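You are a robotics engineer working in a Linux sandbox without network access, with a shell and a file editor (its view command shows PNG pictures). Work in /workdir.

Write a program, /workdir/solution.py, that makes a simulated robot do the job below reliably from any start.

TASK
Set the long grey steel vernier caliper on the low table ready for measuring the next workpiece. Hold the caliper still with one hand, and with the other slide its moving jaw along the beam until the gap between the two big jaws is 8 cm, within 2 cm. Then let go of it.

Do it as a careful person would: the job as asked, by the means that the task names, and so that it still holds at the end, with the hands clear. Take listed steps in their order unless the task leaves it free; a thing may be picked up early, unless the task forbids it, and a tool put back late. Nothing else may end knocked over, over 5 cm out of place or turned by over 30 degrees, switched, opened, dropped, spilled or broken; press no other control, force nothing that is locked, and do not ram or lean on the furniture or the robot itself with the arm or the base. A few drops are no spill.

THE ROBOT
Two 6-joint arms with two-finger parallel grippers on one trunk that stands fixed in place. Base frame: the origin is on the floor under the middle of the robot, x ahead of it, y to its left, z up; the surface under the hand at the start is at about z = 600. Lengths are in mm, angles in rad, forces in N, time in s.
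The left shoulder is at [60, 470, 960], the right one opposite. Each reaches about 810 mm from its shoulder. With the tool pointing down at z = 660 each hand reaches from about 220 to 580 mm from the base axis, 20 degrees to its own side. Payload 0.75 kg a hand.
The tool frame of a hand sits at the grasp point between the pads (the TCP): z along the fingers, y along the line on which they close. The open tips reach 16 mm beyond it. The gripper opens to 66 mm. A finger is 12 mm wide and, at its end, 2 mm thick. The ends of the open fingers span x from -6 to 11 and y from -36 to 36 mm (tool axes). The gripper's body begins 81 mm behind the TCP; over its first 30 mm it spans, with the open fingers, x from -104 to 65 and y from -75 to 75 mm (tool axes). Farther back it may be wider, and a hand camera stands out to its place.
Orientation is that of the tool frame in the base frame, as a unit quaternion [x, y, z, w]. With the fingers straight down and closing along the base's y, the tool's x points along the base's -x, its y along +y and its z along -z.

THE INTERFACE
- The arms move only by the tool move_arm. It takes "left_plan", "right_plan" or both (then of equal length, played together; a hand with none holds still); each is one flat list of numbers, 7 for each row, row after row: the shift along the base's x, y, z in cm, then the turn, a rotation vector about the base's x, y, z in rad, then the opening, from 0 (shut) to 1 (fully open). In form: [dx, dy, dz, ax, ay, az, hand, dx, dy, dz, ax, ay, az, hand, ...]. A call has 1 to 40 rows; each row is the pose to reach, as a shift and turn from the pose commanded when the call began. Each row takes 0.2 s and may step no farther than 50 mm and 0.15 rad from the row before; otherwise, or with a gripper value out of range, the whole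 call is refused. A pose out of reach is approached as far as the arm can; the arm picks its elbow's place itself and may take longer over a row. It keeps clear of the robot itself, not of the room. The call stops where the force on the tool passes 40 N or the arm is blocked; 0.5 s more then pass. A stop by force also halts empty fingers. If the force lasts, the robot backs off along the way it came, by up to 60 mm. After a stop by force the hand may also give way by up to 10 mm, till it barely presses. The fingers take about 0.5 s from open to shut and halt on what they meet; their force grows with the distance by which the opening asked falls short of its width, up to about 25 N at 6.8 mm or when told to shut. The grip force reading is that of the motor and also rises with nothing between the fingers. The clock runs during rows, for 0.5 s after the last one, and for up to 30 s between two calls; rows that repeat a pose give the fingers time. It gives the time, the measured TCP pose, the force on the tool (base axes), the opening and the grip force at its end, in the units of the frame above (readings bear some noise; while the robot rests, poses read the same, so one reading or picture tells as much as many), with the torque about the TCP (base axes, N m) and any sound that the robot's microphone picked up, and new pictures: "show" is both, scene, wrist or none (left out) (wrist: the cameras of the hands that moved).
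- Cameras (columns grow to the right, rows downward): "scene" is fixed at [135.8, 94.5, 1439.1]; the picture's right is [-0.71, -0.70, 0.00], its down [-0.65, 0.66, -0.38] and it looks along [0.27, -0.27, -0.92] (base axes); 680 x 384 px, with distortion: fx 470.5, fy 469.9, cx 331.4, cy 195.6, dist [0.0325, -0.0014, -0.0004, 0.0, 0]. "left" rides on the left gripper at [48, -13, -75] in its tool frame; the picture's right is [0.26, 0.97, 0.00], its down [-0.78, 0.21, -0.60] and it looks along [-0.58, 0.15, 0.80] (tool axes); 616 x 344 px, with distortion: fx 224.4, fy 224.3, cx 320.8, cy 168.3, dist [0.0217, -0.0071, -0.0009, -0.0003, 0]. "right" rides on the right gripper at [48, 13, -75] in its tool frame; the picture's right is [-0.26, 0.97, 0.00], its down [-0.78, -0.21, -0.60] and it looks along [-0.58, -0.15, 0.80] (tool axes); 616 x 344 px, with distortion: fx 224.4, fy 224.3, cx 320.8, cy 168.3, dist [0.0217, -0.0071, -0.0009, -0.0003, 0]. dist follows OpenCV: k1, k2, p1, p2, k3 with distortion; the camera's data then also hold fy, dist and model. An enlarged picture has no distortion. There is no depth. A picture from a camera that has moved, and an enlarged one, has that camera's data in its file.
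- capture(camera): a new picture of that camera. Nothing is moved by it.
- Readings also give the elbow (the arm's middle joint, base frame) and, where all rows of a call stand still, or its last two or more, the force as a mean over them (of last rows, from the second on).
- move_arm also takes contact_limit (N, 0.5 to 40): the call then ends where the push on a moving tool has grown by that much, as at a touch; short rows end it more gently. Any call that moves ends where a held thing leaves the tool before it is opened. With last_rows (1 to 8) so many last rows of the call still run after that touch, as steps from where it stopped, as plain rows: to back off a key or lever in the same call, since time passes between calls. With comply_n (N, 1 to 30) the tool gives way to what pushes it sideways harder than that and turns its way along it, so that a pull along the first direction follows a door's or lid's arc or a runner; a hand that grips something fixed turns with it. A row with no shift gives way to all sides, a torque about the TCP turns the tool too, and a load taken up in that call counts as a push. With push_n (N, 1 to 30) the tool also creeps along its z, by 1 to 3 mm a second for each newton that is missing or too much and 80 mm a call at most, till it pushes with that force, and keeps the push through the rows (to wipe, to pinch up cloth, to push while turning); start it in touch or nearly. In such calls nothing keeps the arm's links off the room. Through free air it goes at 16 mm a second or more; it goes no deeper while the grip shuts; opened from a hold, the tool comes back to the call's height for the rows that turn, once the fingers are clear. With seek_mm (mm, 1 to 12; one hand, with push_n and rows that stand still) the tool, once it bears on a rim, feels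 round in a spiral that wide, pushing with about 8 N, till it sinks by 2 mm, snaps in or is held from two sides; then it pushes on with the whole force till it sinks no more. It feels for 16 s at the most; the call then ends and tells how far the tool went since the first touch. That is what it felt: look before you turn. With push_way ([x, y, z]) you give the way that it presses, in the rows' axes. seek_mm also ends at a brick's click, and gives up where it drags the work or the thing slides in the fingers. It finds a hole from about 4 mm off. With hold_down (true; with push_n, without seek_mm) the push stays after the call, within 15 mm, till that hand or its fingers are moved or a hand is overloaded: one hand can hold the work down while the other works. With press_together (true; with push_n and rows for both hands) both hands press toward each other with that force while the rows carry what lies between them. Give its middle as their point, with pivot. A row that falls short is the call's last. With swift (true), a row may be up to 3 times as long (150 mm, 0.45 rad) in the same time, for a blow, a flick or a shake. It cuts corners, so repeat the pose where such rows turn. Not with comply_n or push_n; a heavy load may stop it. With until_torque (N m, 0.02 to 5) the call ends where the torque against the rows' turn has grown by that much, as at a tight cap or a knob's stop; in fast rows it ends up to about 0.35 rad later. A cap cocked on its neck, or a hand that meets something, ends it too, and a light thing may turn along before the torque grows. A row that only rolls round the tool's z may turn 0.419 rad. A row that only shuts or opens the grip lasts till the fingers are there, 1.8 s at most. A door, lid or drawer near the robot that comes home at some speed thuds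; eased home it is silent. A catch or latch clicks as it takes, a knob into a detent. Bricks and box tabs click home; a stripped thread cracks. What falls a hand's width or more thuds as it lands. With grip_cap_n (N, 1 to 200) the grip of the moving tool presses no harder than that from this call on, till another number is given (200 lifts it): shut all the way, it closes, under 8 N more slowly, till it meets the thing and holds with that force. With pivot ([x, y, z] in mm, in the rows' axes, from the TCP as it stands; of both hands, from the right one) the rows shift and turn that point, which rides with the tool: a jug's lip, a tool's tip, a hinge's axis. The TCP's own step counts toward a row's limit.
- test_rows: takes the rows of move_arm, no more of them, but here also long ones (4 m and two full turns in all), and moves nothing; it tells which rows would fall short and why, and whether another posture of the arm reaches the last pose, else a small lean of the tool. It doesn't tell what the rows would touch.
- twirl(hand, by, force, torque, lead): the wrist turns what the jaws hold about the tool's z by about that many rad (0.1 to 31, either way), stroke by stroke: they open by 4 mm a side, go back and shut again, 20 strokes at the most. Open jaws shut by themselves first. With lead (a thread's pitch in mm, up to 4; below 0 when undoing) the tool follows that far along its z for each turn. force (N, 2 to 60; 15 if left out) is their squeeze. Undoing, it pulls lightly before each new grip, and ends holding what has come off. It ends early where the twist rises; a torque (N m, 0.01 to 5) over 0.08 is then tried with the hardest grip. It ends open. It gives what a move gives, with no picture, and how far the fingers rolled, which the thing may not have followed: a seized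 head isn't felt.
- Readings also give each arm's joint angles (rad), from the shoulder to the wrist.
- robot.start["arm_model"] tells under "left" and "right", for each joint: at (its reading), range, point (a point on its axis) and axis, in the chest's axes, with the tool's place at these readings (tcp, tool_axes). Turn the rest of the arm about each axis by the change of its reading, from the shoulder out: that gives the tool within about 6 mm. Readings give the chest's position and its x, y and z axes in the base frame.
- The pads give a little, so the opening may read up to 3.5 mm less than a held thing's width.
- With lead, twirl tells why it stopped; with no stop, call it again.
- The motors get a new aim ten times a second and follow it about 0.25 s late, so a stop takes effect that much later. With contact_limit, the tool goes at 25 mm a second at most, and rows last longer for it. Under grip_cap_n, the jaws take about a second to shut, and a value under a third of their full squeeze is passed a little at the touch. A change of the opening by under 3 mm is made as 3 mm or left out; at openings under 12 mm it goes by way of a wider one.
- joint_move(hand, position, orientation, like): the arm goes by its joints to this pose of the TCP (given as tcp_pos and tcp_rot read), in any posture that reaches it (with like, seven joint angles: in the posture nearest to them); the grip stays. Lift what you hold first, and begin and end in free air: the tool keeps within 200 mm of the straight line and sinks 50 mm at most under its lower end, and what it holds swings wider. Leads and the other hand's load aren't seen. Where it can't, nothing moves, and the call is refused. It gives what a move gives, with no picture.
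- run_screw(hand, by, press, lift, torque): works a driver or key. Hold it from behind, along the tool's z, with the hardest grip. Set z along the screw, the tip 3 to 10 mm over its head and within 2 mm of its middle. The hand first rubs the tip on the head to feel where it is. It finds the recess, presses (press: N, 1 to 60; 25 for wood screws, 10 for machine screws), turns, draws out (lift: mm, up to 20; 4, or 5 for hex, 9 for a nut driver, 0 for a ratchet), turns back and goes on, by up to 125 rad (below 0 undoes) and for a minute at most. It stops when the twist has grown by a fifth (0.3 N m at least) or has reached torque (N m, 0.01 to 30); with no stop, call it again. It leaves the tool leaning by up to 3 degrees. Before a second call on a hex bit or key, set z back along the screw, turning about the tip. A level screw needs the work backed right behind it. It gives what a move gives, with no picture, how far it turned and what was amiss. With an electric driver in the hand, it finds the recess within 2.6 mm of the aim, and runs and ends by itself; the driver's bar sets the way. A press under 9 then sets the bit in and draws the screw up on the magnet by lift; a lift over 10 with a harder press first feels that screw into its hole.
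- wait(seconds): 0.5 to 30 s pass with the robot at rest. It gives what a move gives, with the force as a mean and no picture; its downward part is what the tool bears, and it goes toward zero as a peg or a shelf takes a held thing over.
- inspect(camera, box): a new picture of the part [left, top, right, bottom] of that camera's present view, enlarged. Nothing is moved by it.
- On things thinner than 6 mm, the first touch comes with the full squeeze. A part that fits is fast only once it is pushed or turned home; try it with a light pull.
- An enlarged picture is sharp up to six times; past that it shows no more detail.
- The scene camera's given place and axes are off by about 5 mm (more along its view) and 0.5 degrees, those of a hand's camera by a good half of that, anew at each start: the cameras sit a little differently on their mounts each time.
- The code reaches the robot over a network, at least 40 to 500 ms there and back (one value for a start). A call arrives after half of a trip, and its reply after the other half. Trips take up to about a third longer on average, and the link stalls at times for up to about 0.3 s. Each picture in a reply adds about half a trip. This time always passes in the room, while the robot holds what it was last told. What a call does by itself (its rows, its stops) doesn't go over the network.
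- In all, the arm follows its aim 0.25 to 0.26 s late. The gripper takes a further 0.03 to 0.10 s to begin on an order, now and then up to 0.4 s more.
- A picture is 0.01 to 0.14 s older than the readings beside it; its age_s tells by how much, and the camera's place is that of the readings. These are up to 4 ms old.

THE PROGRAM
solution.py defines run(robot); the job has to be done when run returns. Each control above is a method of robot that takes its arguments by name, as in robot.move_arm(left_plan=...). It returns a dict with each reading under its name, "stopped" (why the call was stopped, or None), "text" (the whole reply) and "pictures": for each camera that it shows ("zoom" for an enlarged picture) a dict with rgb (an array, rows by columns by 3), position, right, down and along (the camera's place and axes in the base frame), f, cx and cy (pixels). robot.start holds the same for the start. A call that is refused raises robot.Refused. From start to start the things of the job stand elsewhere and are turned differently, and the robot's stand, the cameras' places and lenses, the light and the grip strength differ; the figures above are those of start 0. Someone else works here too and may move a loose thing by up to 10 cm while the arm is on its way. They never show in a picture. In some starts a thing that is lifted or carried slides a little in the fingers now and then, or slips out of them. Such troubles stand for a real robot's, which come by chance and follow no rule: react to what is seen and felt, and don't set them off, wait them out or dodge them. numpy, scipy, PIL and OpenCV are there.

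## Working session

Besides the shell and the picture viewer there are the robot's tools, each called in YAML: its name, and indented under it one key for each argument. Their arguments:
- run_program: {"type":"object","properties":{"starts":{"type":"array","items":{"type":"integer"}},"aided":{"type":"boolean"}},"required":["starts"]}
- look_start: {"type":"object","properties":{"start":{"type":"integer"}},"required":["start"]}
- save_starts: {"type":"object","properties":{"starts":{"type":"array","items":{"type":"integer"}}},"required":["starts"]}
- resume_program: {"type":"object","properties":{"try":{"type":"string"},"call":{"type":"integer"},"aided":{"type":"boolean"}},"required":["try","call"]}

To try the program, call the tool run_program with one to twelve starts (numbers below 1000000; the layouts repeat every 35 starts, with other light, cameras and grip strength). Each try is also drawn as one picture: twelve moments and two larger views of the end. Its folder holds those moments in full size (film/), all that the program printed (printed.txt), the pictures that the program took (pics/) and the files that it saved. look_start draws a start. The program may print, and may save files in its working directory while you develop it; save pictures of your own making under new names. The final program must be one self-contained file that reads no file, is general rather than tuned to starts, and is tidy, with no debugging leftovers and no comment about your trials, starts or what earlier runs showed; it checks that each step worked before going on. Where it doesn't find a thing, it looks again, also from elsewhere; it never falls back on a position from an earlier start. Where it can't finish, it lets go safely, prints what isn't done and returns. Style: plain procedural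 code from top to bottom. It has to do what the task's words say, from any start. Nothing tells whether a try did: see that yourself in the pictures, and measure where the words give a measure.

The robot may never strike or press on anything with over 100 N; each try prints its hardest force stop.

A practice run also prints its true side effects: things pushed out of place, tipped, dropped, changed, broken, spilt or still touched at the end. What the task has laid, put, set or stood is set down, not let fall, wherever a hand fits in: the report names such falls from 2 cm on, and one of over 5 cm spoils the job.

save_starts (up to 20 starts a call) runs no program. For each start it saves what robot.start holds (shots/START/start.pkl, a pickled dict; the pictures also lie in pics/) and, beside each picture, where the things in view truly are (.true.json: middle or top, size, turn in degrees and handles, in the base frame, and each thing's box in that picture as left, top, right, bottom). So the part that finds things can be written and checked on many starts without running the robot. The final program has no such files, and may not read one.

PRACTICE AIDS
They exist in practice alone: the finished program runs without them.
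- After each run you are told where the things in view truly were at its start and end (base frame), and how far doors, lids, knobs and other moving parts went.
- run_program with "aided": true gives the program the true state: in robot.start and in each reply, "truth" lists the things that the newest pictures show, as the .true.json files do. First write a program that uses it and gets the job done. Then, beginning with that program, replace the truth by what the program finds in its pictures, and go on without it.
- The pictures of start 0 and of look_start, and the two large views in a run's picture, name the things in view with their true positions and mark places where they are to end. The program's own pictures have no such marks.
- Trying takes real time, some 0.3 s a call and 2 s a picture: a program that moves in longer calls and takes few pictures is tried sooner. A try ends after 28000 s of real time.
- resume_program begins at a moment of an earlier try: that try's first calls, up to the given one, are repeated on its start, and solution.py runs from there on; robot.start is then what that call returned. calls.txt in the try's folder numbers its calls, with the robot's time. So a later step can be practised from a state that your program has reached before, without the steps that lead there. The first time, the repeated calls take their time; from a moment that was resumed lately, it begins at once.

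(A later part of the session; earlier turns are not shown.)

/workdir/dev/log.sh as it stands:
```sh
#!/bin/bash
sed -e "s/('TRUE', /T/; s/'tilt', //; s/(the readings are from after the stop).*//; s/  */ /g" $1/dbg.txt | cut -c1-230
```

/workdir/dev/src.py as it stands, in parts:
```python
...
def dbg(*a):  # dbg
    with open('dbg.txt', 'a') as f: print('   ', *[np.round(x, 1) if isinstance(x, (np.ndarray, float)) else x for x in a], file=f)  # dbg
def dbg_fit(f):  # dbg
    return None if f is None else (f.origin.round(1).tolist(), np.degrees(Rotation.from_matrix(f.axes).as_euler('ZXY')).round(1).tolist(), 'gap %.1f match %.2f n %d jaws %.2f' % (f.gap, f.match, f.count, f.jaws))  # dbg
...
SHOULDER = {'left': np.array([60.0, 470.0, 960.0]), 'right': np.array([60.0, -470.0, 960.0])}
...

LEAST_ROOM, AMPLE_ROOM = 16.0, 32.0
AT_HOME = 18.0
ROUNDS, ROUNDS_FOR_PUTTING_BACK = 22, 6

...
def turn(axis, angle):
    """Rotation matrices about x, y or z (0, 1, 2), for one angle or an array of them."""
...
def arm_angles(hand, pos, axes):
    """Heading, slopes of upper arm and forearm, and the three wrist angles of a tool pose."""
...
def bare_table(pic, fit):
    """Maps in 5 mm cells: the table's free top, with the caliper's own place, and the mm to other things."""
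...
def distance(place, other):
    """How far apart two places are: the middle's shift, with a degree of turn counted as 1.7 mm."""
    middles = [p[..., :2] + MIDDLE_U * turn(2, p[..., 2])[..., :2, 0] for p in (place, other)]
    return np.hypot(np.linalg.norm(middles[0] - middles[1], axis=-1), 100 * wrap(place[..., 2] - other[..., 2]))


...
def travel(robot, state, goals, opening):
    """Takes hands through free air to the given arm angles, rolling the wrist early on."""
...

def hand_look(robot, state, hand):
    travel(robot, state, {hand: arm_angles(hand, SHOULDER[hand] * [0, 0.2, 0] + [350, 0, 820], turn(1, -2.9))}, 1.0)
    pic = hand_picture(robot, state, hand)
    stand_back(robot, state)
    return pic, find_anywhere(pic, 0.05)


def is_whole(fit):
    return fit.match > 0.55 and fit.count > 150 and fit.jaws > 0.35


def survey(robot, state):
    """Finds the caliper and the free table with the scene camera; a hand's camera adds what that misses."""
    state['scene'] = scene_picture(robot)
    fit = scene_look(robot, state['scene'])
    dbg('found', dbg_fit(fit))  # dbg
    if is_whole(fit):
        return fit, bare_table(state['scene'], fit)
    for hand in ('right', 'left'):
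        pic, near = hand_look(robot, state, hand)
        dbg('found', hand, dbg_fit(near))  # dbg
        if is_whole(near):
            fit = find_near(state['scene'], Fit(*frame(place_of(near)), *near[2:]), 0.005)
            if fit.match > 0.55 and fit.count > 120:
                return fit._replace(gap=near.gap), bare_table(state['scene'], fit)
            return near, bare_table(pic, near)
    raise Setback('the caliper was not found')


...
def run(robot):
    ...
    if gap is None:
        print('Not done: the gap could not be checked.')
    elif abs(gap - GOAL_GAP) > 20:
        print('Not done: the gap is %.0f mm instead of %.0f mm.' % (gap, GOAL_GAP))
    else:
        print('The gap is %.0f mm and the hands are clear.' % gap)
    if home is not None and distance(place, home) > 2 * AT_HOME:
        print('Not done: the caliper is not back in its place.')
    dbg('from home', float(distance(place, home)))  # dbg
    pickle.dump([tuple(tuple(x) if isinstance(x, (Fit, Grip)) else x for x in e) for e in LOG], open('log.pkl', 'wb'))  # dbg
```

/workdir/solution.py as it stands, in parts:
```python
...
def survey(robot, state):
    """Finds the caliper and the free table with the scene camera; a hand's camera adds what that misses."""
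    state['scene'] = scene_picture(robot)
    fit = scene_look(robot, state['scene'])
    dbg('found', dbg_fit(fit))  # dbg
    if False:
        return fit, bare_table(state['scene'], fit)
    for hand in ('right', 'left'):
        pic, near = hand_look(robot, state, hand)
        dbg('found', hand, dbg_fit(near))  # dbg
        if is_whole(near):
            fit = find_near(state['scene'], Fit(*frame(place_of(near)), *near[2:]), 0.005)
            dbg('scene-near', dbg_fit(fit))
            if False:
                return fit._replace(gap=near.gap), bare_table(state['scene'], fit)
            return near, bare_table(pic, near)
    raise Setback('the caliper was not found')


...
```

```bash
cd /workdir/dev; python3 - <<'E'
s=open('src.py').read()
def rep(a,b,n=1):
    global s
    assert s.count(a)==n,(a,s.count(a))
    s=s.replace(a,b)
rep('''def hand_look(robot, state, hand):
    travel(robot, state, {hand: arm_angles(hand, SHOULDER[hand] * [0, 0.2, 0] + [350, 0, 820], turn(1, -2.9))}, 1.0)
''','''def hand_look(robot, state, hand, view):
    ahead, aside, height, lean = view
    pos = np.array([ahead, np.sign(SHOULDER[hand][1]) * aside, height])
    travel(robot, state, {hand: arm_angles(hand, pos, turn(1, np.pi + lean))}, 1.0)
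''')
rep('''    for hand in ('right', 'left'):
        pic, near = hand_look(robot, state, hand)
''','''    for view, hand in product(OVERVIEWS, ('right', 'left')):
        pic, near = hand_look(robot, state, hand, view)
''')
rep('''
LEAST_ROOM, AMPLE_ROOM''','''OVERVIEWS = [(300, 0, 920, 0.0), (300, 80, 920, -0.26), (300, 0, 850, 0.26)]    # ahead, aside, height, lean

LEAST_ROOM, AMPLE_ROOM''')
rep("dbg('from home', float(distance(place, home)))","dbg('from home', home is not None and float(distance(place, home)))")
open('src.py','w').write(s)
s=s.replace("    if is_whole(fit):\n        return fit, bare_table(state['scene'], fit)","    if False:\n        return fit, bare_table(state['scene'], fit)")
s=s.replace("if fit.match > 0.55 and fit.count > 120:","dbg('scene-near', dbg_fit(fit))\n            if False:")
s=s.replace("ROUNDS, ROUNDS_FOR_PUTTING_BACK = 22, 6","ROUNDS, ROUNDS_FOR_PUTTING_BACK = 9, 2")
open('../solution.py','w').write(s)
E
```

```text
(no output)
```

run_program:
  starts: [40,46,35,43,51,49]
  aided: true

```text
start 40: the program ran to its end; ended at 394 s after 216 calls; force stops 0; side effects: none; picture: runs/038_start40/film.png
truly, at the start (base frame, mm): long vernier caliper middle [392.0, 26.0, 604.0], turned 88.0 degrees; long vernier caliper slider middle [387.0, -79.0, 603.0], slid to 2.0 (shut 0.0, open 200.0); long vernier caliper lock screw middle [348.0, -70.0, 605.0], turned to 0.0 degrees (shut 0.0, open 90.0); dark steel plate middle [595.0, -413.0, 603.0], turned 90.0 degrees
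truly, at the end (base frame, mm): long vernier caliper middle [390.0, 23.0, 604.0], turned 87.0 degrees; long vernier caliper slider middle [387.0, -7.0, 603.0], slid to 77.0 (shut 0.0, open 200.0); dark steel plate middle [595.0, -413.0, 603.0], turned 90.0 degrees; long vernier caliper lock screw middle [348.0, 3.0, 605.0], turned to 0.0 degrees (shut 0.0, open 90.0)
truly, parts that move: long vernier caliper slider slides from 0 (shut) to 200 (open) mm: 2 at the start, 1.1 to 77 on the way, 77 at the end; long vernier caliper lock screw turns from 0 (shut) to 90 (open) degrees: 0 at the start, 0 to 0 on the way, 0 at the end
Drawing the caliper to where both hands reach it.
Setback: a move was stopped: stopped in row 4 (left hand): the held thing left the tool; the commanded pose is now the measured one.
Drawing the caliper to where both hands reach it.
Holding the beam and sliding the jaw from a gap of 2 mm.
Putting the caliper back in its place.
The gap is 74 mm and the hands are clear.

start 46: the program ran to its end; ended at 416 s after 205 calls; force stops 0; side effects: none; picture: runs/038_start46/film.png
truly, at the start (base frame, mm): long vernier caliper middle [291.0, 38.0, 604.0], turned 169.0 degrees; long vernier caliper slider middle [393.0, 16.0, 603.0], slid to 2.0 (shut 0.0, open 200.0); dark steel plate middle [545.0, -313.0, 603.0], turned 90.0 degrees; long vernier caliper lock screw middle [378.0, -21.0, 605.0], turned to 0.0 degrees (shut 0.0, open 90.0); pipe wrench middle [780.0, 105.0, 615.0], turned 176.0 degrees
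truly, at the end (base frame, mm): long vernier caliper middle [279.0, 35.0, 604.0], turned 169.0 degrees; long vernier caliper slider middle [306.0, 28.0, 603.0], slid to 78.8 (shut 0.0, open 200.0); dark steel plate middle [545.0, -313.0, 603.0], turned 90.0 degrees; long vernier caliper lock screw middle [291.0, -9.0, 605.0], turned to 0.0 degrees (shut 0.0, open 90.0)
truly, parts that move: long vernier caliper slider slides from 0 (shut) to 200 (open) mm: 2 at the start, 1.3 to 78.9 on the way, 78.8 at the end; long vernier caliper lock screw turns from 0 (shut) to 90 (open) degrees: 0 at the start, 0 to 0 on the way, 0 at the end
Drawing the caliper to where both hands reach it.
Setback: the caliper is not where it was seen.
Drawing the caliper to where both hands reach it.
Holding the beam and sliding the jaw from a gap of 2 mm.
Putting the caliper back in its place.
The gap is 85 mm and the hands are clear.

start 35: the program ran to its end; ended at 505 s after 252 calls; force stops 0; side effects: none; picture: runs/038_start35/film.png
truly, at the start (base frame, mm): long vernier caliper middle [408.0, -29.0, 604.0], turned 20.0 degrees; long vernier caliper slider middle [308.0, -63.0, 603.0], slid to 2.0 (shut 0.0, open 200.0); dark steel plate middle [545.0, -413.0, 603.0], turned 90.0 degrees; pipe wrench middle [780.0, 5.0, 615.0], turned 176.0 degrees
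truly, at the end (base frame, mm): long vernier caliper middle [407.0, -29.0, 604.0], turned 20.0 degrees; long vernier caliper slider middle [380.0, -37.0, 603.0], slid to 78.0 (shut 0.0, open 200.0); dark steel plate middle [545.0, -413.0, 603.0], turned 90.0 degrees; long vernier caliper lock screw middle [374.0, 2.0, 605.0], turned to 0.0 degrees (shut 0.0, open 90.0)
truly, parts that move: long vernier caliper slider slides from 0 (shut) to 200 (open) mm: 2 at the start, 2 to 78 on the way, 78 at the end; long vernier caliper lock screw turns from 0 (shut) to 90 (open) degrees: 0 at the start, 0 to 0 on the way, 0 at the end
Drawing the caliper to where both hands reach it.
Holding the beam and sliding the jaw from a gap of 4 mm.
Putting the caliper back in its place.
Setback: a grip was lost.
Putting the caliper back in its place.
The gap is 80 mm and the hands are clear.

start 43: the program ran to its end; ended at 879 s after 382 calls; force stops 0; side effects: none; picture: runs/038_start43/film.png
truly, at the start (base frame, mm): long vernier caliper middle [341.0, -127.0, 604.0], turned -177.0 degrees; long vernier caliper slider middle [445.0, -123.0, 603.0], slid to 2.0 (shut 0.0, open 200.0); dark steel plate middle [595.0, -413.0, 603.0], turned 90.0 degrees; long vernier caliper lock screw middle [439.0, -162.0, 605.0], turned to 0.0 degrees (shut 0.0, open 90.0)
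truly, at the end (base frame, mm): long vernier caliper middle [333.0, -120.0, 604.0], turned -176.0 degrees; long vernier caliper slider middle [434.0, -114.0, 603.0], slid to 5.2 (shut 0.0, open 200.0); dark steel plate middle [595.0, -413.0, 603.0], turned 90.0 degrees; long vernier caliper lock screw middle [429.0, -154.0, 605.0], turned to 0.0 degrees (shut 0.0, open 90.0)
truly, parts that move: long vernier caliper slider slides from 0 (shut) to 200 (open) mm: 2 at the start, 2 to 7.3 on the way, 5.2 at the end; long vernier caliper lock screw turns from 0 (shut) to 90 (open) degrees: 0 at the start, 0 to 0 on the way, 0 at the end
Drawing the caliper to where both hands reach it.
Setback: the caliper has been moved.
Drawing the caliper to where both hands reach it.
Holding the beam and sliding the jaw from a gap of 0 mm.
Setback: the caliper is out of reach.
Holding the beam and sliding the jaw from a gap of 0 mm.
Setback: the caliper is out of reach.
Drawing the caliper to where both hands reach it.
Setback: a move was stopped: stopped in row 4 (right hand): the held thing left the tool; the commanded pose is now the measured one.
Drawing the caliper to where both hands reach it.
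Setback: a grip was lost.
Holding the beam and sliding the jaw from a gap of 1 mm.
Setback: the caliper is out of reach.
Putting the caliper back in its place.
Not done: the gap is 3 mm instead of 80 mm.

start 51: the program ran to its end; ended at 492 s after 241 calls; force stops 0; side effects: none; picture: runs/038_start51/film.png
truly, at the start (base frame, mm): long vernier caliper middle [449.0, -27.0, 604.0], turned 94.0 degrees; long vernier caliper slider middle [455.0, -132.0, 603.0], slid to 2.0 (shut 0.0, open 200.0); dark steel plate middle [545.0, -413.0, 603.0], turned 90.0 degrees; long vernier caliper lock screw middle [415.0, -127.0, 605.0], turned to 0.0 degrees (shut 0.0, open 90.0)
truly, at the end (base frame, mm): long vernier caliper middle [452.0, -14.0, 604.0], turned 92.0 degrees; long vernier caliper slider middle [452.0, -42.0, 603.0], slid to 78.8 (shut 0.0, open 200.0); dark steel plate middle [545.0, -413.0, 603.0], turned 90.0 degrees; long vernier caliper lock screw middle [412.0, -36.0, 605.0], turned to 0.0 degrees (shut 0.0, open 90.0)
truly, parts that move: long vernier caliper slider slides from 0 (shut) to 200 (open) mm: 2 at the start, 1.4 to 78.8 on the way, 78.8 at the end; long vernier caliper lock screw turns from 0 (shut) to 90 (open) degrees: 0 at the start, 0 to 0 on the way, 0 at the end
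Drawing the caliper to where both hands reach it.
Setback: a move was stopped: stopped in row 3 (left hand): the held thing left the tool; the commanded pose is now the measured one.
Drawing the caliper to where both hands reach it.
Holding the beam and sliding the jaw from a gap of 2 mm.
Putting the caliper back in its place.
The gap is 78 mm and the hands are clear.

start 49: the program ran to its end; ended at 451 s after 220 calls; force stops 0; side effects: none; picture: runs/038_start49/film.png
truly, at the start (base frame, mm): long vernier caliper middle [318.0, 66.0, 604.0], turned 79.0 degrees; long vernier caliper slider middle [296.0, -36.0, 603.0], slid to 2.0 (shut 0.0, open 200.0); dark steel plate middle [545.0, -363.0, 603.0], turned 90.0 degrees; pipe wrench middle [780.0, 55.0, 615.0], turned 176.0 degrees
truly, at the end (base frame, mm): long vernier caliper middle [316.0, 64.0, 604.0], turned 80.0 degrees; long vernier caliper slider middle [309.0, 34.0, 603.0], slid to 75.8 (shut 0.0, open 200.0); dark steel plate middle [545.0, -363.0, 603.0], turned 90.0 degrees; long vernier caliper lock screw middle [272.0, 49.0, 605.0], turned to 0.0 degrees (shut 0.0, open 90.0)
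truly, parts that move: long vernier caliper slider slides from 0 (shut) to 200 (open) mm: 2 at the start, 1 to 75.9 on the way, 75.8 at the end; long vernier caliper lock screw turns from 0 (shut) to 90 (open) degrees: 0 at the start, 0 to 0 on the way, 0 at the end
Drawing the caliper to where both hands reach it.
Holding the beam and sliding the jaw from a gap of 5 mm.
Putting the caliper back in its place.
Setback: a move was stopped: stopped in row 5 (left hand): the held thing left the tool; the commanded pose is now the measured one.
Putting the caliper back in its place.
The gap is 77 mm and the hands are clear.
```

```bash
cd /workdir; dev/log.sh runs/038_start43 | grep -E "^ (found [rl]|goal|GRASP|SETBACK|sight|scene |miss|bare)" | cut -c1-190
```

```text
 scene ([499.9, -136.2, 602.2], [-177.6, -0.0, -0.1], 'gap 3.2 match 0.96 n 409 jaws 1.00') T[496.0, -138.0], -177.0, 0, [600.0, 607.0], 2.0)
 found right ([450.6, -154.7, 591.6], [178.2, 2.0, -5.7], 'gap 0.0 match 0.92 n 295 jaws 0.98')
 goal [ 501.2 -222.4 138. ] dist 117.8
 GRASP right 125 [0. 0. 0.] 0
 sight ([497.4, -166.5, 597.8], [177.5, -1.6, -1.2], 'gap 1.4 match 0.59 n 161 jaws 0.00')
 sight ([505.2, -161.6, 598.0], [177.5, -2.2, -1.2], 'gap 1.0 match 0.62 n 123 jaws 0.00')
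 bare 9
 SETBACK the caliper has been moved
 scene ([544.6, -130.6, 603.0], [-175.6, -0.0, -0.1], 'gap 5.9 match 0.96 n 479 jaws 1.00') T[540.0, -132.0], -175.0, 0, [600.0, 607.0], 5.4)
 found right ([493.2, -151.5, 589.9], [-179.9, 0.6, -5.6], 'gap 2.5 match 0.82 n 300 jaws 0.87')
 goal [ 483.3 -209.5 -230. ] dist 115.1
 GRASP right 165 [0. 0. 0.] 0
 sight ([534.2, -169.7, 590.8], [177.2, 0.3, -3.9], 'gap 0.9 match 0.74 n 248 jaws 0.32')
 sight ([534.3, -164.4, 594.0], [177.4, 1.8, -2.1], 'gap 0.7 match 0.72 n 173 jaws 0.00')
 bare 0
 sight ([534.8, -164.2, 593.9], [177.5, 2.7, -1.5], 'gap 0.2 match 0.70 n 184 jaws 0.05')
 miss [0.9 0.1 4.7] [-0.6 -0.1 0.2] friction 12.2
 scene ([543.7, -200.8, 603.6], [135.0, -0.0, -0.0], 'gap 5.5 match 0.95 n 474 jaws 0.93') T[539.0, -204.0], 135.0, 0, [600.0, 607.0], 5.2)
 found right ([486.5, -216.5, 590.4], [131.5, 4.5, -4.5], 'gap 0.7 match 0.81 n 259 jaws 0.23')
 found left ([545.3, -209.6, 600.1], [135.3, 0.7, -0.1], 'gap 186.0 match 0.26 n 65 jaws 0.00')
 found right ([485.6, -221.6, 597.5], [129.4, 4.6, -1.6], 'gap 0.5 match 0.78 n 248 jaws 0.83')
 GRASP left 289.0 [ 0. 10. -7.] 1
 sight ([533.3, -217.3, 604.0], [134.1, 2.4, 0.5], 'gap 0.5 match 1.00 n 59 jaws 0.00')
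 sight ([533.3, -216.0, 601.0], [134.1, 2.0, -0.3], 'gap 0.5 match 1.00 n 82 jaws 0.00')
 bare 0
 sight ([533.1, -216.4, 600.2], [134.0, 1.6, -0.5], 'gap 0.5 match 1.00 n 78 jaws 0.00')
 miss [ 0.8 -1.6 -1.8] [ 0.2 -0.5 -0.4] friction 11.9
 GRASP right 92.1 [ 0. -20. 0.] 0
 sight ([527.4, -210.3, 598.9], [129.4, 1.4, -1.2], 'gap 1.2 match 0.88 n 130 jaws 0.00')
 SETBACK the caliper is out of reach
 scene ([543.3, -200.1, 603.4], [135.6, -0.0, -0.0], 'gap 5.8 match 0.95 n 476 jaws 0.93') T[539.0, -202.0], 136.0, 0, [600.0, 607.0], 5.2)
 found right ([485.6, -216.0, 590.7], [132.0, 4.4, -4.4], 'gap 0.6 match 0.80 n 257 jaws 0.20')
 found left ([544.3, -209.2, 599.8], [135.8, 0.8, -0.2], 'gap 192.1 match 0.24 n 56 jaws 0.00')
 found right ([484.7, -221.0, 598.0], [129.8, 3.8, -1.1], 'gap 0.2 match 0.77 n 245 jaws 0.77')
 GRASP left 289.0 [ 0. 20. -7.] 1
 sight ([528.6, -218.3, 604.1], [134.4, -0.1, 0.6], 'gap 0.2 match 1.00 n 77 jaws 0.00')
 sight ([528.4, -217.6, 606.3], [134.3, -0.2, 0.7], 'gap 0.2 match 1.00 n 88 jaws 0.00')
 bare 0
 sight ([528.3, -217.2, 606.6], [134.3, -0.2, 0.6], 'gap 0.2 match 1.00 n 80 jaws 0.00')
 miss [-0.8 -0.9 -1. ] [ 0. -0.2 0.1] friction 10.1
 GRASP right 91.8 [ 0. -10. 0.] 0
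 sight ([523.4, -213.0, 597.1], [129.3, 1.8, -1.4], 'gap 0.4 match 0.87 n 124 jaws 0.00')
 SETBACK the caliper is out of reach
 scene ([542.9, -200.0, 603.4], [135.8, -0.0, -0.0], 'gap 5.8 match 0.96 n 478 jaws 0.93') T[538.0, -202.0], 136.0, 0, [600.0, 607.0], 5.1)
 found right ([485.8, -216.9, 589.1], [132.2, 4.1, -5.0], 'gap 0.6 match 0.76 n 253 jaws 0.17')
 found left ([544.1, -208.5, 597.7], [136.1, 0.8, -0.7], 'gap 176.0 match 0.24 n 58 jaws 0.00')
 found right ([485.0, -220.2, 596.7], [130.5, 4.0, -2.2], 'gap 0.6 match 0.79 n 251 jaws 0.70')
 goal [ 433.1 -160.8 120.3] dist 82.6
 GRASP right 165 [ 0. -12. -5.] 0
 sight ([515.1, -216.3, 593.8], [129.4, 2.5, -2.0], 'gap 0.0 match 0.88 n 161 jaws 0.00')
 sight ([520.1, -215.8, 592.1], [129.8, 4.6, -3.1], 'gap 0.4 match 0.78 n 203 jaws 0.11')
 bare 0
 sight ([522.0, -215.8, 592.5], [130.0, 5.2, -2.8], 'gap 1.1 match 0.74 n 192 jaws 0.14')
 miss [0.3 1.8 3.5] [-0.4 -0.3 -0.4] friction 8.5
 SETBACK a move was stopped: stopped in row 4 (right hand): the held thing left the tool; the commanded pose is now the measured one
 scene ([534.7, -198.9, 603.0], [136.9, -0.0, 0.0], 'gap 6.3 match 0.97 n 413 jaws 1.00') T[529.0, -201.0], 137.0, 0, [600.0, 607.0], 5.3)
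 found right ([478.9, -215.3, 590.3], [133.4, 5.1, -4.7], 'gap 2.7 match 0.84 n 275 jaws 0.30')
 found left ([535.1, -208.0, 598.6], [137.0, 0.9, -0.5], 'gap 168.0 match 0.31 n 80 jaws 0.00')
 found right ([479.1, -219.9, 595.1], [131.8, 3.7, -3.3], 'gap 1.5 match 0.78 n 243 jaws 0.77')
 goal [ 442.5 -160.9 121.6] dist 78.5
 GRASP right 125 [ 0. -12. -5.] 0
 sight ([513.5, -214.3, 594.5], [130.4, 1.7, -1.9], 'gap 0.3 match 0.86 n 125 jaws 0.00')
 sight ([515.9, -211.9, 595.1], [130.8, 3.3, -2.7], 'gap 0.4 match 0.80 n 158 jaws 0.02')
 bare 0
 sight ([516.6, -211.3, 595.3], [130.9, 4.2, -2.8], 'gap 0.5 match 0.75 n 153 jaws 0.07')
 miss [0. 1.1 2.9] [-0.6 -0.4 -0.1] friction 9.6
 SETBACK a grip was lost
 scene ([521.8, -178.3, 603.2], [134.7, -0.0, -0.0], 'gap 5.9 match 0.95 n 479 jaws 1.00') T[517.0, -181.0], 135.0, 0, [600.0, 607.0], 5.2)
 found right ([466.8, -194.2, 589.4], [131.2, 4.1, -5.3], 'gap 0.9 match 0.81 n 281 jaws 0.07')
 found left ([522.2, -187.3, 605.2], [134.9, 1.2, 1.1], 'gap 196.0 match 0.35 n 98 jaws 0.00')
 found right ([469.4, -199.8, 595.8], [129.6, 3.7, -2.9], 'gap 0.9 match 0.83 n 243 jaws 0.77')
 GRASP left 289.0 [ 0. 10. 0.] 1
 sight ([510.6, -194.6, 605.0], [133.5, 0.6, 0.7], 'gap 0.9 match 1.00 n 63 jaws 0.00')
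 sight ([510.4, -193.7, 602.9], [133.5, -0.2, 0.1], 'gap 0.9 match 1.00 n 82 jaws 0.00')
 bare 0
 sight ([509.6, -193.8, 601.2], [133.6, 0.0, -0.2], 'gap 0.9 match 1.00 n 78 jaws 0.00')
 miss [ 0.2 -0.4 -3.1] [-0.6 -0. 0.3] friction 9.4
 GRASP right 92.5 [ 0. -30. -4.] 0
 sight ([511.8, -188.6, 597.9], [128.4, 1.5, -1.4], 'gap 3.0 match 0.96 n 155 jaws 0.00')
 SETBACK the caliper is out of reach
 scene ([521.7, -178.3, 603.6], [134.5, -0.0, -0.0], 'gap 5.7 match 0.95 n 481 jaws 1.00') T[518.0, -181.0], 135.0, 0, [600.0, 607.0], 5.2)
 found right ([467.7, -195.0, 591.0], [130.9, 4.2, -4.8], 'gap 2.5 match 0.81 n 286 jaws 0.40')
 goal [ 450.6 -154.7 178. ] dist 130.5 left 0.0
 GRASP right 205 [ 0. -12. 0.] 0
 sight ([489.9, -197.0, 591.9], [128.5, 3.3, -2.8], 'gap 1.0 match 0.86 n 185 jaws 0.00')
 sight ([494.8, -195.5, 591.8], [128.9, 5.0, -2.8], 'gap 1.2 match 0.74 n 214 jaws 0.07')
 bare 0
 sight ([497.0, -197.6, 591.1], [128.9, 6.8, -2.7], 'gap 1.1 match 0.77 n 202 jaws 0.00')
 miss [2.1 4.3 3.1] [ 0.7 -0.1 -0. ] friction 9.7
 scene ([492.1, -125.7, 603.4], [-176.3, -0.0, -0.1], 'gap 5.3 match 0.91 n 461 jaws 1.00') T[488.0, -129.0], -176.0, 0, [600.0, 607.0], 5.2)
 found right ([443.3, -145.2, 592.8], [179.2, 1.2, -5.4], 'gap 2.5 match 0.85 n 277 jaws 0.97')
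```

```bash
cd /workdir; cp dev/src.py solution.py; cat dev/src.py | sed -n 1,420p
```

```text
"""Open a vernier caliper to 8 cm: one hand holds the beam, the other draws the slider along it.

Lengths are in mm. The caliper's frame has its origin under the head end of the beam, u along the
beam toward the tail and v to the left of that. A place is (x, y, yaw) of this frame on the table.
"""
from collections import namedtuple
from itertools import product
import pickle  # dbg

import cv2
import numpy as np
from scipy.ndimage import gaussian_filter1d, map_coordinates
from scipy.spatial.transform import Rotation

GOAL_GAP = 80.0
TABLE_Z = 600.0
UP = np.array([0.0, 0.0, 1.0])
LOG = []  # dbg


def dbg(*a):  # dbg
    with open('dbg.txt', 'a') as f: print('   ', *[np.round(x, 1) if isinstance(x, (np.ndarray, float)) else x for x in a], file=f)  # dbg
def dbg_fit(f):  # dbg
    return None if f is None else (f.origin.round(1).tolist(), np.degrees(Rotation.from_matrix(f.axes).as_euler('ZXY')).round(1).tolist(), 'gap %.1f match %.2f n %d jaws %.2f' % (f.gap, f.match, f.count, f.jaws))  # dbg
def dbg_truth(r):  # dbg
    T = {t['name']: t for t in r.get('truth', [])}  # dbg
    c = T.get('long vernier caliper')  # dbg
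    if c:  # dbg
        a = np.radians(c['yaw'])  # dbg
        return 'TRUE', (np.array(c['centre'][:2]) - 154 * np.array([np.cos(a), np.sin(a)]) + 19.3 * np.array([-np.sin(a), np.cos(a)])).round().tolist(), c['yaw'], 'tilt', c['tilt'], c['foot_top_z'], T.get('long vernier caliper slider', {}).get('now')  # dbg
    return ''  # dbg
def box(u0, u1, v0, v1):
    return [(u0, v0), (u1, v0), (u1, v1), (u0, v1)]


# The shut caliper: outline, bottom and top of each part, and whether it rides on the slider.
PARTS = [
    (box(0, 308, -8.6, 8.6), 2, 7, 0),                                             # beam
    ([(0, -8.6), (2.3, -49.5), (14, -75.3), (19, -75.3), (19, -8.6)], 0, 7, 0),    # fixed big jaw
    (box(7.5, 19, 8.6, 21), 1, 5, 0),
    ([(19, 21), (26.5, 21), (25.3, 27.5), (20.5, 36), (19, 36)], 1, 4, 0),         # fixed small jaw
    (box(19, 73, -21.5, 14.7), 0, 6, 1),                                           # slider
    ([(19, -21.5), (19, -75.3), (24, -75.3), (35.8, -49.5), (38, -21.5)], 1, 6, 1),  # moving big jaw
    (box(19, 31, 14.7, 20.7), 1, 6, 1),
    ([(11.7, 15.5), (19, 15.5), (19, 37), (18, 37), (13.2, 27.5)], 4, 6, 1),       # moving small jaw
    (box(52, 68, -29, -21.5), 2, 6, 1),                                            # thumb pad
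    (box(84.3, 99, -21.3, 14.7), 0, 6, 1),                                         # rear block
]
MIDDLE_U, TAIL_U, BEAM_WIDTH = 154.0, 289.0, 17.2
BLOCK_U, BLOCK_V, BLOCK_WIDTH = 91.6, -3.3, 36.0    # the slider is held here, clear of the lock screw
JAWS_U, JAWS_V, JAWS_WIDTH = 19.2, -38.0, 35.5      # both big jaws together, while they are shut

# The robot: links, joint limits, the shelf that carries the arms, and a hand as balls (x, y, z, radius).
SHOULDER = {'left': np.array([60.0, 470.0, 960.0]), 'right': np.array([60.0, -470.0, 960.0])}
PARK = {'left': np.array([400.0, 376.0, 820.0]), 'right': np.array([400.0, -376.0, 820.0])}
UPPER_ARM, FOREARM, WRIST_TO_TCP, TCP_TO_TIP, FULL_OPENING = 305.9, 300.0, 199.8, 16.0, 66.0
LOWEST_UPPER_ARM, ROLL_LIMIT = 0.152, 3.05
SHELF_X, SHELF_BOTTOM = 172.0, 768.0
HAND_BALLS = np.array([(0, 20, -5, 14), (0, -20, -5, 14), (0, 28, -45, 24), (0, -28, -45, 24),
                       (0, 53, -90, 29), (0, -53, -90, 29), (0, 20, -95, 30), (0, -20, -95, 30),
                       (48, 0, -78, 22), (-84, 0, -117, 32), (-40, 0, -120, 25), (0, 0, -130, 34),
                       (0, 0, -165, 32), (0, 0, -200, 35)], float)
FOREARM_BALLS = np.array([(40, 38), (80, 38), (120, 34), (170, 28), (220, 28), (270, 34)], float)
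RADII = np.r_[HAND_BALLS[:, 3], FOREARM_BALLS[:, 1]]
FINGER = np.array([(-9, -3, 18), (9, -3, 18), (9, 5, 18), (-9, 5, 18), (-20, -1, -55), (22, 0, -55),
                   (22, 45, -50), (-25, 45, -55), (22, 22, -25)], float)
LOW, HOVER = 22.0, 50.0    # heights of the fingertips: just clear of the caliper, and for a first look
OVERVIEWS = [(300, 0, 920, 0.0), (300, 80, 920, -0.26), (300, 0, 850, 0.26)]    # ahead, aside, height, lean

LEAST_ROOM, AMPLE_ROOM = 16.0, 32.0
AT_HOME = 18.0
ROUNDS, ROUNDS_FOR_PUTTING_BACK = 22, 6

Fit = namedtuple('Fit', 'origin axes gap match count jaws')
Grip = namedtuple('Grip', 'hand u v width twist pitch roll flip')


class Setback(Exception):
    """A step did not work out; the hands let go and the job is taken up from a fresh look."""


# ---------------------------------------------------------------- geometry of the arms

def turn(axis, angle):
    """Rotation matrices about x, y or z (0, 1, 2), for one angle or an array of them."""
    angle = np.asarray(angle, float)
    i, j = (axis + 1) % 3, (axis + 2) % 3
    m = np.zeros(angle.shape + (3, 3))
    m[..., axis, axis] = 1
    m[..., i, i] = m[..., j, j] = np.cos(angle)
    m[..., j, i], m[..., i, j] = np.sin(angle), -np.sin(angle)
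    return m


def wrap(angle):
    return (angle + np.pi) % (2 * np.pi) - np.pi


def turn_between(start, end):
    return Rotation.from_matrix(end @ start.T).as_rotvec()


def arm_angles(hand, pos, axes):
    """Heading, slopes of upper arm and forearm, and the three wrist angles of a tool pose."""
    x, y, z = np.moveaxis(pos - WRIST_TO_TCP * axes[..., 2] - SHOULDER[hand], -1, 0)
    heading, out = np.arctan2(y, x), np.hypot(x, y)
    far = np.hypot(out, z)
    bend = np.arccos(np.clip((UPPER_ARM ** 2 + far ** 2 - FOREARM ** 2) / (2 * UPPER_ARM * far), -1, 1))
    upper = np.arctan2(z, out) + bend
    fore = np.arctan2(z - UPPER_ARM * np.sin(upper), out - UPPER_ARM * np.cos(upper))
    a = turn(1, fore) @ turn(2, -heading) @ axes
    return np.stack([heading, upper, fore, np.arctan2(a[..., 1, 2], -a[..., 2, 2]),
                     np.arccos(np.clip(a[..., 0, 2], -1, 1)), np.arctan2(a[..., 0, 1], -a[..., 0, 0])], -1)


def tool_pose(hand, q):
    upper, fore = turn(2, q[0]) @ turn(1, -q[1]), turn(2, q[0]) @ turn(1, -q[2])
    axes = fore @ turn(0, q[3]) @ turn(1, q[4]) @ turn(0, q[5]) @ turn(1, np.pi / 2)
    return SHOULDER[hand] + UPPER_ARM * upper[:, 0] + FOREARM * fore[:, 0] + WRIST_TO_TCP * axes[:, 2], axes


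def arm_balls(hand, pos, axes):
    q = arm_angles(hand, pos, axes)
    along = (turn(2, q[..., 0]) @ turn(1, -q[..., 2]))[..., None, :, 0]
    balls = pos[..., None, :] + HAND_BALLS[:, :3] @ axes.swapaxes(-1, -2)
    return np.concatenate([balls, balls[..., -1:, :] - FOREARM_BALLS[:, :1] * along], -2)


def shelf_room(pos, axes):
    balls = pos[..., None, :] + HAND_BALLS[:, :3] @ axes.swapaxes(-1, -2)
    gaps = np.hypot(np.maximum(balls[..., 0] - SHELF_X, 0), np.maximum(SHELF_BOTTOM - balls[..., 2], 0))
    return (gaps - HAND_BALLS[:, 3]).min(-1)


def off_shelf(pos, axes):
    """The tool pose, moved ahead as far as it takes to clear the shelf."""
    for _ in range(5):
        pos = pos + [max(20 - shelf_room(pos, axes), 0), 0, 0]
    return pos, axes


def room(hand, pos, axes):
    """About how many mm a tool pose lies within the arm's reach, joint limits and the shelf."""
    q = arm_angles(hand, pos, axes)
    x, y, z = np.moveaxis(pos - WRIST_TO_TCP * axes[..., 2] - SHOULDER[hand], -1, 0)
    drop = z - UPPER_ARM * np.sin(LOWEST_UPPER_ARM)
    reach = UPPER_ARM * np.cos(LOWEST_UPPER_ARM) + np.sqrt(np.maximum(FOREARM ** 2 - drop ** 2, 0))
    return np.min([reach - np.hypot(x, y), shelf_room(pos, axes), 100 * (ROLL_LIMIT - np.abs(q[..., 5])),
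                   100 * (q[..., 4] - 0.1), 100 * (2.2 - np.abs(q[..., 3]))], 0)


def frame(place):
    return np.concatenate([place[..., :2], place[..., 2:] * 0 + TABLE_Z], -1), turn(2, place[..., 2])


def place_of(fit):
    return np.r_[fit.origin[:2], np.arctan2(fit.axes[1, 0], fit.axes[0, 0])]


def grip_pose(origin, axes, grip, lift=0.0):
    """The tool pose of a grip, with the fingertips `lift` above the table. Without twist it is across the beam."""
    spot, axes = origin + axes @ [grip.u, grip.v, 0], axes @ turn(2, grip.twist)
    facing = np.diag([-1.0, 1, -1] if grip.flip else [1.0, -1, -1])
    tool = axes @ turn(0, grip.roll) @ turn(1, grip.pitch) @ facing
    lean = np.sin(grip.pitch)
    tip = spot + axes @ [-6 * lean, 0, 6 * abs(lean)] + lift * UP
    return tip - TCP_TO_TIP * tool[..., 2], tool


def grip_room(place, grip):
    return np.minimum(*[room(grip.hand, *grip_pose(*frame(place), grip, lift)) for lift in (0, LOW)])


# ---------------------------------------------------------------- seeing the caliper

def outline(gap, step):
    """Rows of u, v, outward normal, bottom, top and 'rides on the slider' round the silhouette."""
    shapes = [np.float32(shape) + np.float32([gap * rides, 0]) for shape, _, _, rides in PARTS]
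    rows = []
    for shape, (_, bottom, top, rides) in zip(shapes, PARTS):
        for a, b in zip(shape, np.roll(shape, -1, 0)):
            length = np.linalg.norm(b - a)
            normal = np.array([b[1] - a[1], a[0] - b[0]]) / length
            count = int((length - 2) // step) + 1 if length > 4 else 0
            for s in (np.arange(count) - (count - 1) / 2) * step + length / 2:
                p = a + (b - a) * s / length
                beside = [tuple(map(float, p + d * normal)) for d in (1, 4.5)]
                if all(cv2.pointPolygonTest(other, q, False) < 0 for other in shapes for q in beside):
                    rows.append([*p, *normal, bottom, top, rides])
    return np.array(rows)


def project(pic, points):
    d = points - pic['position']
    depth = np.maximum(d @ pic['along'], 1.0)
    x, y = d @ pic['right'] / depth, d @ pic['down'] / depth
    if 'dist' in pic:
        k1, k2, p1, p2, k3 = pic['dist']
        r = np.minimum(x * x + y * y, 4.0)
        gain = 1 + r * (k1 + r * (k2 + r * k3))
        x, y = x * gain + 2 * p1 * x * y + p2 * (r + 2 * x * x), y * gain + p1 * (r + 2 * y * y) + 2 * p2 * x * y
    return np.stack([pic['cx'] + pic['f'] * x, pic['cy'] + pic.get('fy', pic['f']) * y], -1)


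def read_picture(pic, fingers=None):
    """Adds `warmth` (low on steel, high on table and floor) and `clear` (not behind the fingers)."""
    logs = np.log(cv2.GaussianBlur(pic['rgb'].astype(np.float32), (0, 0), 0.7) + 6)
    clear = np.zeros(logs.shape[:2], np.float32)
    clear[2:-2, 2:-2] = 1
    if fingers is not None:
        pos, axes, width = fingers
        for side in (-1, 1):
            corners = project(pic, pos + ((FINGER + [0, width / 2, 0]) * [1, side, 1]) @ axes.T)
            cv2.fillConvexPoly(clear, cv2.convexHull(corners.astype(np.int32)), 0)
    return dict(pic, warmth=logs[..., 0] - logs[..., 2], clear=clear)


def from_above(pic, image, xs, ys, z):
    """An image of that picture, resampled on a level grid: rows go along y, columns along x."""
    grid = np.stack([*np.meshgrid(xs, ys), np.full((len(ys), len(xs)), z)], -1)
    return cv2.remap(image, project(pic, grid).astype(np.float32), None, cv2.INTER_LINEAR)


def search(pic, points, centre, span, yaws, cell):
    """Scores the outline at each yaw with its middle within `span` of `centre`; best places first."""
    pad, half = int(180 / cell), int(span / cell)
    steps = np.arange(-half - pad, half + pad + 1) * cell
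    grid = (centre[0] + steps, centre[1] + steps, TABLE_Z + 4)
    clear = cv2.erode(from_above(pic, pic['clear'], *grid), np.ones((3, 3)))
    gy, gx = np.gradient(cv2.GaussianBlur(from_above(pic, pic['warmth'], *grid), (0, 0), 1.0))
    gx, gy = [cv2.GaussianBlur(g * clear / np.sqrt(gx * gx + gy * gy + 0.04 ** 2), (0, 0), 1.0) for g in (gx, gy)]
    size, found = 2 * half + 1, []
    for yaw in yaws:
        t = turn(2, yaw)[:2, :2]
        cells = np.rint((points[:, :2] - [MIDDLE_U, 0]) @ t.T / cell).astype(int) + pad
        score = np.zeros((size, size), np.float32)
        for (i, j), (nx, ny) in zip(cells, np.float32(points[:, 2:4] @ t.T)):
            score += nx * gx[j:j + size, i:i + size] + ny * gy[j:j + size, i:i + size]
        j, i = np.unravel_index(score.argmax(), score.shape)
        found.append((score[j, i], np.r_[centre[:2] + steps[[i + pad, j + pad]] - MIDDLE_U * t[:, 0], yaw]))
    return [place for _, place in sorted(found, key=lambda item: -item[0])]


def find_edges(pic, origin, axes, points, span):
    """For each outline point: its place and normal, and the offset and height of the colour step."""
    normals = points[:, 2:4] @ axes[:, :2].T
    places = origin + points[:, :2] @ axes[:, :2].T
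    side_shows = ((pic['position'] - places) * normals).sum(1) > 0
    places = places + np.where(side_shows, points[:, 4], points[:, 5])[:, None] * axes[:, 2]
    offsets = np.arange(-span - 2, span + 2.01, 0.25)
    pixels = project(pic, places[:, None] + offsets[:, None] * normals[:, None])
    at = [pixels[..., 1], pixels[..., 0]]
    clear = map_coordinates(pic['clear'], at, order=0) > 0
    profile = gaussian_filter1d(map_coordinates(pic['warmth'], at, order=1, mode='nearest'), 2.0, axis=1)
    slope = np.gradient(profile, axis=1) * clear * np.exp(-0.5 * (offsets / (1.2 * span)) ** 2)
    best, rows = 8 + slope[:, 8:-8].argmax(1), np.arange(len(points))
    height = profile[rows, best + 7] - profile[rows, best - 7]
    return places, normals, offsets[best], height, clear[:, np.abs(offsets) <= 2].all(1)


def refine(pic, origin, axes, gap, tilt):
    """Fits pose and gap to the picture's edges. `tilt` is how far the camera may be off, in rad."""
    prior = np.array([20, 20, 2, tilt, tilt, 0.2, 2]) ** -2.0
    total, points, first_gap = np.zeros(7), outline(gap, 2.0), gap
    for span in (9, 6, 4, 3, 2, 2):
        moved = points + np.outer(points[:, 6], np.eye(7)[0] * (gap - first_gap))
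        places, normals, offset, height, seen = find_edges(pic, origin, axes, moved, span)
        if seen.sum() < 25:
            return Fit(origin, axes, gap, 0.0, 0, 0.0)
        sight = np.cross(np.cross(axes[:, 2], normals), places + offset[:, None] * normals - pic['position'])
        sight /= np.linalg.norm(sight, axis=1)[:, None]
        miss = (sight * (pic['position'] - places)).sum(1)
        centre = places[seen].mean(0)
        jac = np.c_[sight, np.cross(places - centre, sight), sight @ axes[:, 0] * points[:, 6]]
        step = np.zeros(7)
        for _ in range(6):
            weight = seen * np.clip(height / 0.2, 0, 1) ** 2 / (1 + (4 * (miss - jac @ step) / span) ** 2) ** 2
            step = np.linalg.solve(jac.T @ (jac * weight[:, None]) + np.diag(prior),
                                   jac.T @ (weight * miss) - prior * total)
        t = Rotation.from_rotvec(step[3:6]).as_matrix()
        origin, axes, gap = centre + t @ (origin - centre) + step[:3], t @ axes, max(gap + step[6], 0.0)
        total += step
    good = seen & (height > 0.1) & (np.abs(offset) < 1.6)
    jaws = min(good[(points[:, 1] < -22) & (points[:, 6] == rides)].mean() for rides in (0, 1))
    return Fit(origin, axes, gap, good[seen].mean(), good.sum(), jaws)


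def support(fit):
    """The outline points that the picture bears out, less those that it does not."""
    return fit.count * (2 - 1 / fit.match) if fit.count else -np.inf


def likely_gap(pic, origin, axes):
    points = outline(0, 2.0)
    points = points[(points[:, 6] == 1) & (points[:, 0] > 19.5)]
    scores = []
    for gap in range(0, 201, 2):
        _, _, offset, height, seen = find_edges(pic, origin + gap * axes[:, 0], axes, points, 3)
        scores.append((seen * np.clip(height, 0, 0.25) * (1 - np.abs(offset) / 5)).sum())
    return 2.0 * np.argmax(scores)


def find_anywhere(pic, tilt):
    """The best fit on the whole table, whatever the gap."""
    points = outline(0, 3.0)
    points = points[points[:, 6] == 0]
    points[points[:, 0] < 19, 2:4] *= 2.5    # the head, not the length of beam in view, fixes the place
    places = search(pic, points, np.array([380.0, 0.0]), 330, np.radians(range(0, 360, 2)), 3.0)
    tried, fits = [], []
    for place in places:
        if len(tried) < 4 and all(abs(wrap(place[2] - yaw)) > 0.15 for yaw in tried):
            tried.append(place[2])
            fits.append(refine(pic, *frame(place), likely_gap(pic, *frame(place)), tilt))
    return max(fits, key=support)


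def find_near(pic, expected, tilt):
    """The best fit within a few cm and degrees of the expected one."""
    middle = expected.origin + MIDDLE_U * expected.axes[:, 0]
    yaws = place_of(expected)[2] + np.radians(range(-10, 11))
    place = search(pic, outline(expected.gap, 3.0), middle, 45, yaws, 2.0)[0]
    fits = [refine(pic, *start, expected.gap, tilt) for start in (expected[:2], frame(place))]
    dbg('near', *map(dbg_fit, fits))  # dbg
    return max(fits, key=support)


def bare_table(pic, fit):
    """Maps in 5 mm cells: the table's free top, with the caliper's own place, and the mm to other things."""
    xs, ys = np.arange(0, 800, 5.0), np.arange(-500, 500, 5.0)
    logs = np.log(from_above(pic, cv2.GaussianBlur(np.float32(pic['rgb']), (0, 0), 2.0), xs, ys, TABLE_Z) + 2)
    warmth, redness = logs[..., 0] - logs[..., 2], logs[..., 0] + logs[..., 2] - 2 * logs[..., 1]
    own = np.zeros(warmth.shape, np.uint8)
    for shape, _, _, rides in PARTS:
        corners = fit.origin + (np.array(shape) + [fit.gap * rides, 0]) @ fit.axes[:, :2].T
        cv2.fillPoly(own, [np.rint((corners[:, :2] - [xs[0], ys[0]]) / 5).astype(np.int32)], 1)
    near = cv2.dilate(own, np.ones((7, 7))) > 0
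    seen = cv2.erode(from_above(pic, pic['clear'], xs, ys, TABLE_Z), np.ones((3, 3))) > 0
    spot = fit.origin + 70 * fit.axes[:, 0]
    table = seen & ~near & (cv2.dilate(own, np.ones((11, 11))) > 0)
    table &= np.hypot(*np.meshgrid(xs - spot[0], ys - spot[1])) < 110
    if not table.any():
        raise Setback('the table round the caliper is not in view')
    warm = warmth > (np.median(warmth[table]) + np.median(warmth[seen & (own > 0)])) / 2
    redness -= np.median(redness[table])
    top = cv2.medianBlur(np.uint8(warm & (redness > -0.07) & (redness < 0.25) | near), 5) > 0
    taken = ~top & (redness > -0.07) & seen
    taken[:, xs < 280] = taken[:, xs == 280]    # nearer than this, the robot's own base is in the picture
    return top, 5 * cv2.distanceTransform(np.uint8(~taken), cv2.DIST_L2, 3)


# ---------------------------------------------------------------- planning

def looked_up(image, places, points):
    origin, axes = frame(places)
    spots = origin[..., None, :2] + np.array(points, float) @ axes[..., :2, :2].swapaxes(-1, -2)
    return map_coordinates(np.float32(image), [spots[..., 1] / 5 + 100, spots[..., 0] / 5], order=0, mode='nearest')


def misfit(places, gap, table):
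    """How many points of the caliper would lack the table under them or come close to other things."""
    bearing = [(10, 20), (10, -50), (90, 25), (90, -25), (150 + gap / 3, 0)]
    rim = [*product((0, 30 + gap), (35, 0, -40, -75)), *product(range(60, 310, 40), (-20, 20))]
    return (looked_up(table[0], places, bearing) == 0).sum(-1) + (looked_up(table[1], places, rim) < 17).sum(-1)


def rests(places, gap, table):
    """Whether the caliper can be left there: with its weight well over the table, and on nothing else."""
    weight = [(102 + gap / 3 + 22 * np.cos(a), 22 * np.sin(a) - 6) for a in np.radians(range(0, 360, 45))]
    corners = [(u + gap * rides, v) for shape, _, _, rides in PARTS for u, v in shape]
    return looked_up(table[0], places, weight).all(-1) & looked_up(table[1], places, corners).all(-1)


def distance(place, other):
    """How far apart two places are: the middle's shift, with a degree of turn counted as 1.7 mm."""
    middles = [p[..., :2] + MIDDLE_U * turn(2, p[..., 2])[..., :2, 0] for p in (place, other)]
    return np.hypot(np.linalg.norm(middles[0] - middles[1], axis=-1), 100 * wrap(place[..., 2] - other[..., 2]))


def between(place, other, share):
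    yaw = place[..., 2] + share * wrap(other[..., 2] - place[..., 2])
    middles = [p[..., :2] + MIDDLE_U * turn(2, p[..., 2])[..., :2, 0] for p in (place, other)]
    middle = middles[0] + share * (middles[1] - middles[0])
    return np.concatenate([middle - MIDDLE_U * turn(2, yaw)[..., :2, 0], yaw[..., None]], -1)


def places_around(place, shifts, turns):
    offsets = np.array(list(product(shifts, shifts, np.radians(turns))))
    yaw = place[2] + offsets[:, 2]
    middle = place[:2] + MIDDLE_U * turn(2, place[2])[:2, 0] + offsets[:, :2]
    return np.c_[middle - MIDDLE_U * turn(2, yaw)[:, :2, 0], yaw]


def grips(hand, u, v, width, pitches, rolls, flips, twist=0.0):
    return [Grip(hand, u, v, width, twist, *rest) for rest in product(np.radians(pitches), np.radians(rolls), flips)]


def awkwardness(grip):
    return 30 * grip.pitch ** 2 + 29 * grip.width * grip.roll ** 2 + 8 * grip.twist


def plan_job(places, gap, need):
    """For each place: the best pair of holding and sliding grips, and its merit (-inf if there is none)."""
    merit, pairs = np.full(len(places), -np.inf), np.empty(len(places), object)
    for slider, holder in (('right', 'left'), ('left', 'right')):
        slides = []
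        for grip in grips(slider, BLOCK_U + gap, BLOCK_V, BLOCK_WIDTH, (-30, -20, -10, 0), (-4, 0, 4), (0,)):
            spare = np.minimum(grip_room(places, grip), grip_room(places, grip._replace(u=BLOCK_U + GOAL_GAP)))
            slides.append((grip, spare))
        open_to = np.flatnonzero(np.max([spare for _, spare in slides], 0) >= need)
        for hold in grips(holder, TAIL_U, 0, BEAM_WIDTH, (-10, 0, 10, 20, 30), (-7, 0, 7), (0, 1)):
            hold_spare = np.zeros(len(places))
            hold_spare[open_to] = grip_room(places[open_to], hold)
            for slide, slide_spare in slides:
                spare = np.minimum(hold_spare, slide_spare)
                value = np.minimum(spare, AMPLE_ROOM + 10) - awkwardness(hold) - awkwardness(slide)
                better = np.flatnonzero((spare >= need) & (value > merit))
                if len(better):
                    better = better[hands_apart(places[better], hold, slide) >= 28]
                    merit[better] = value[better]
                    for i in better:
```

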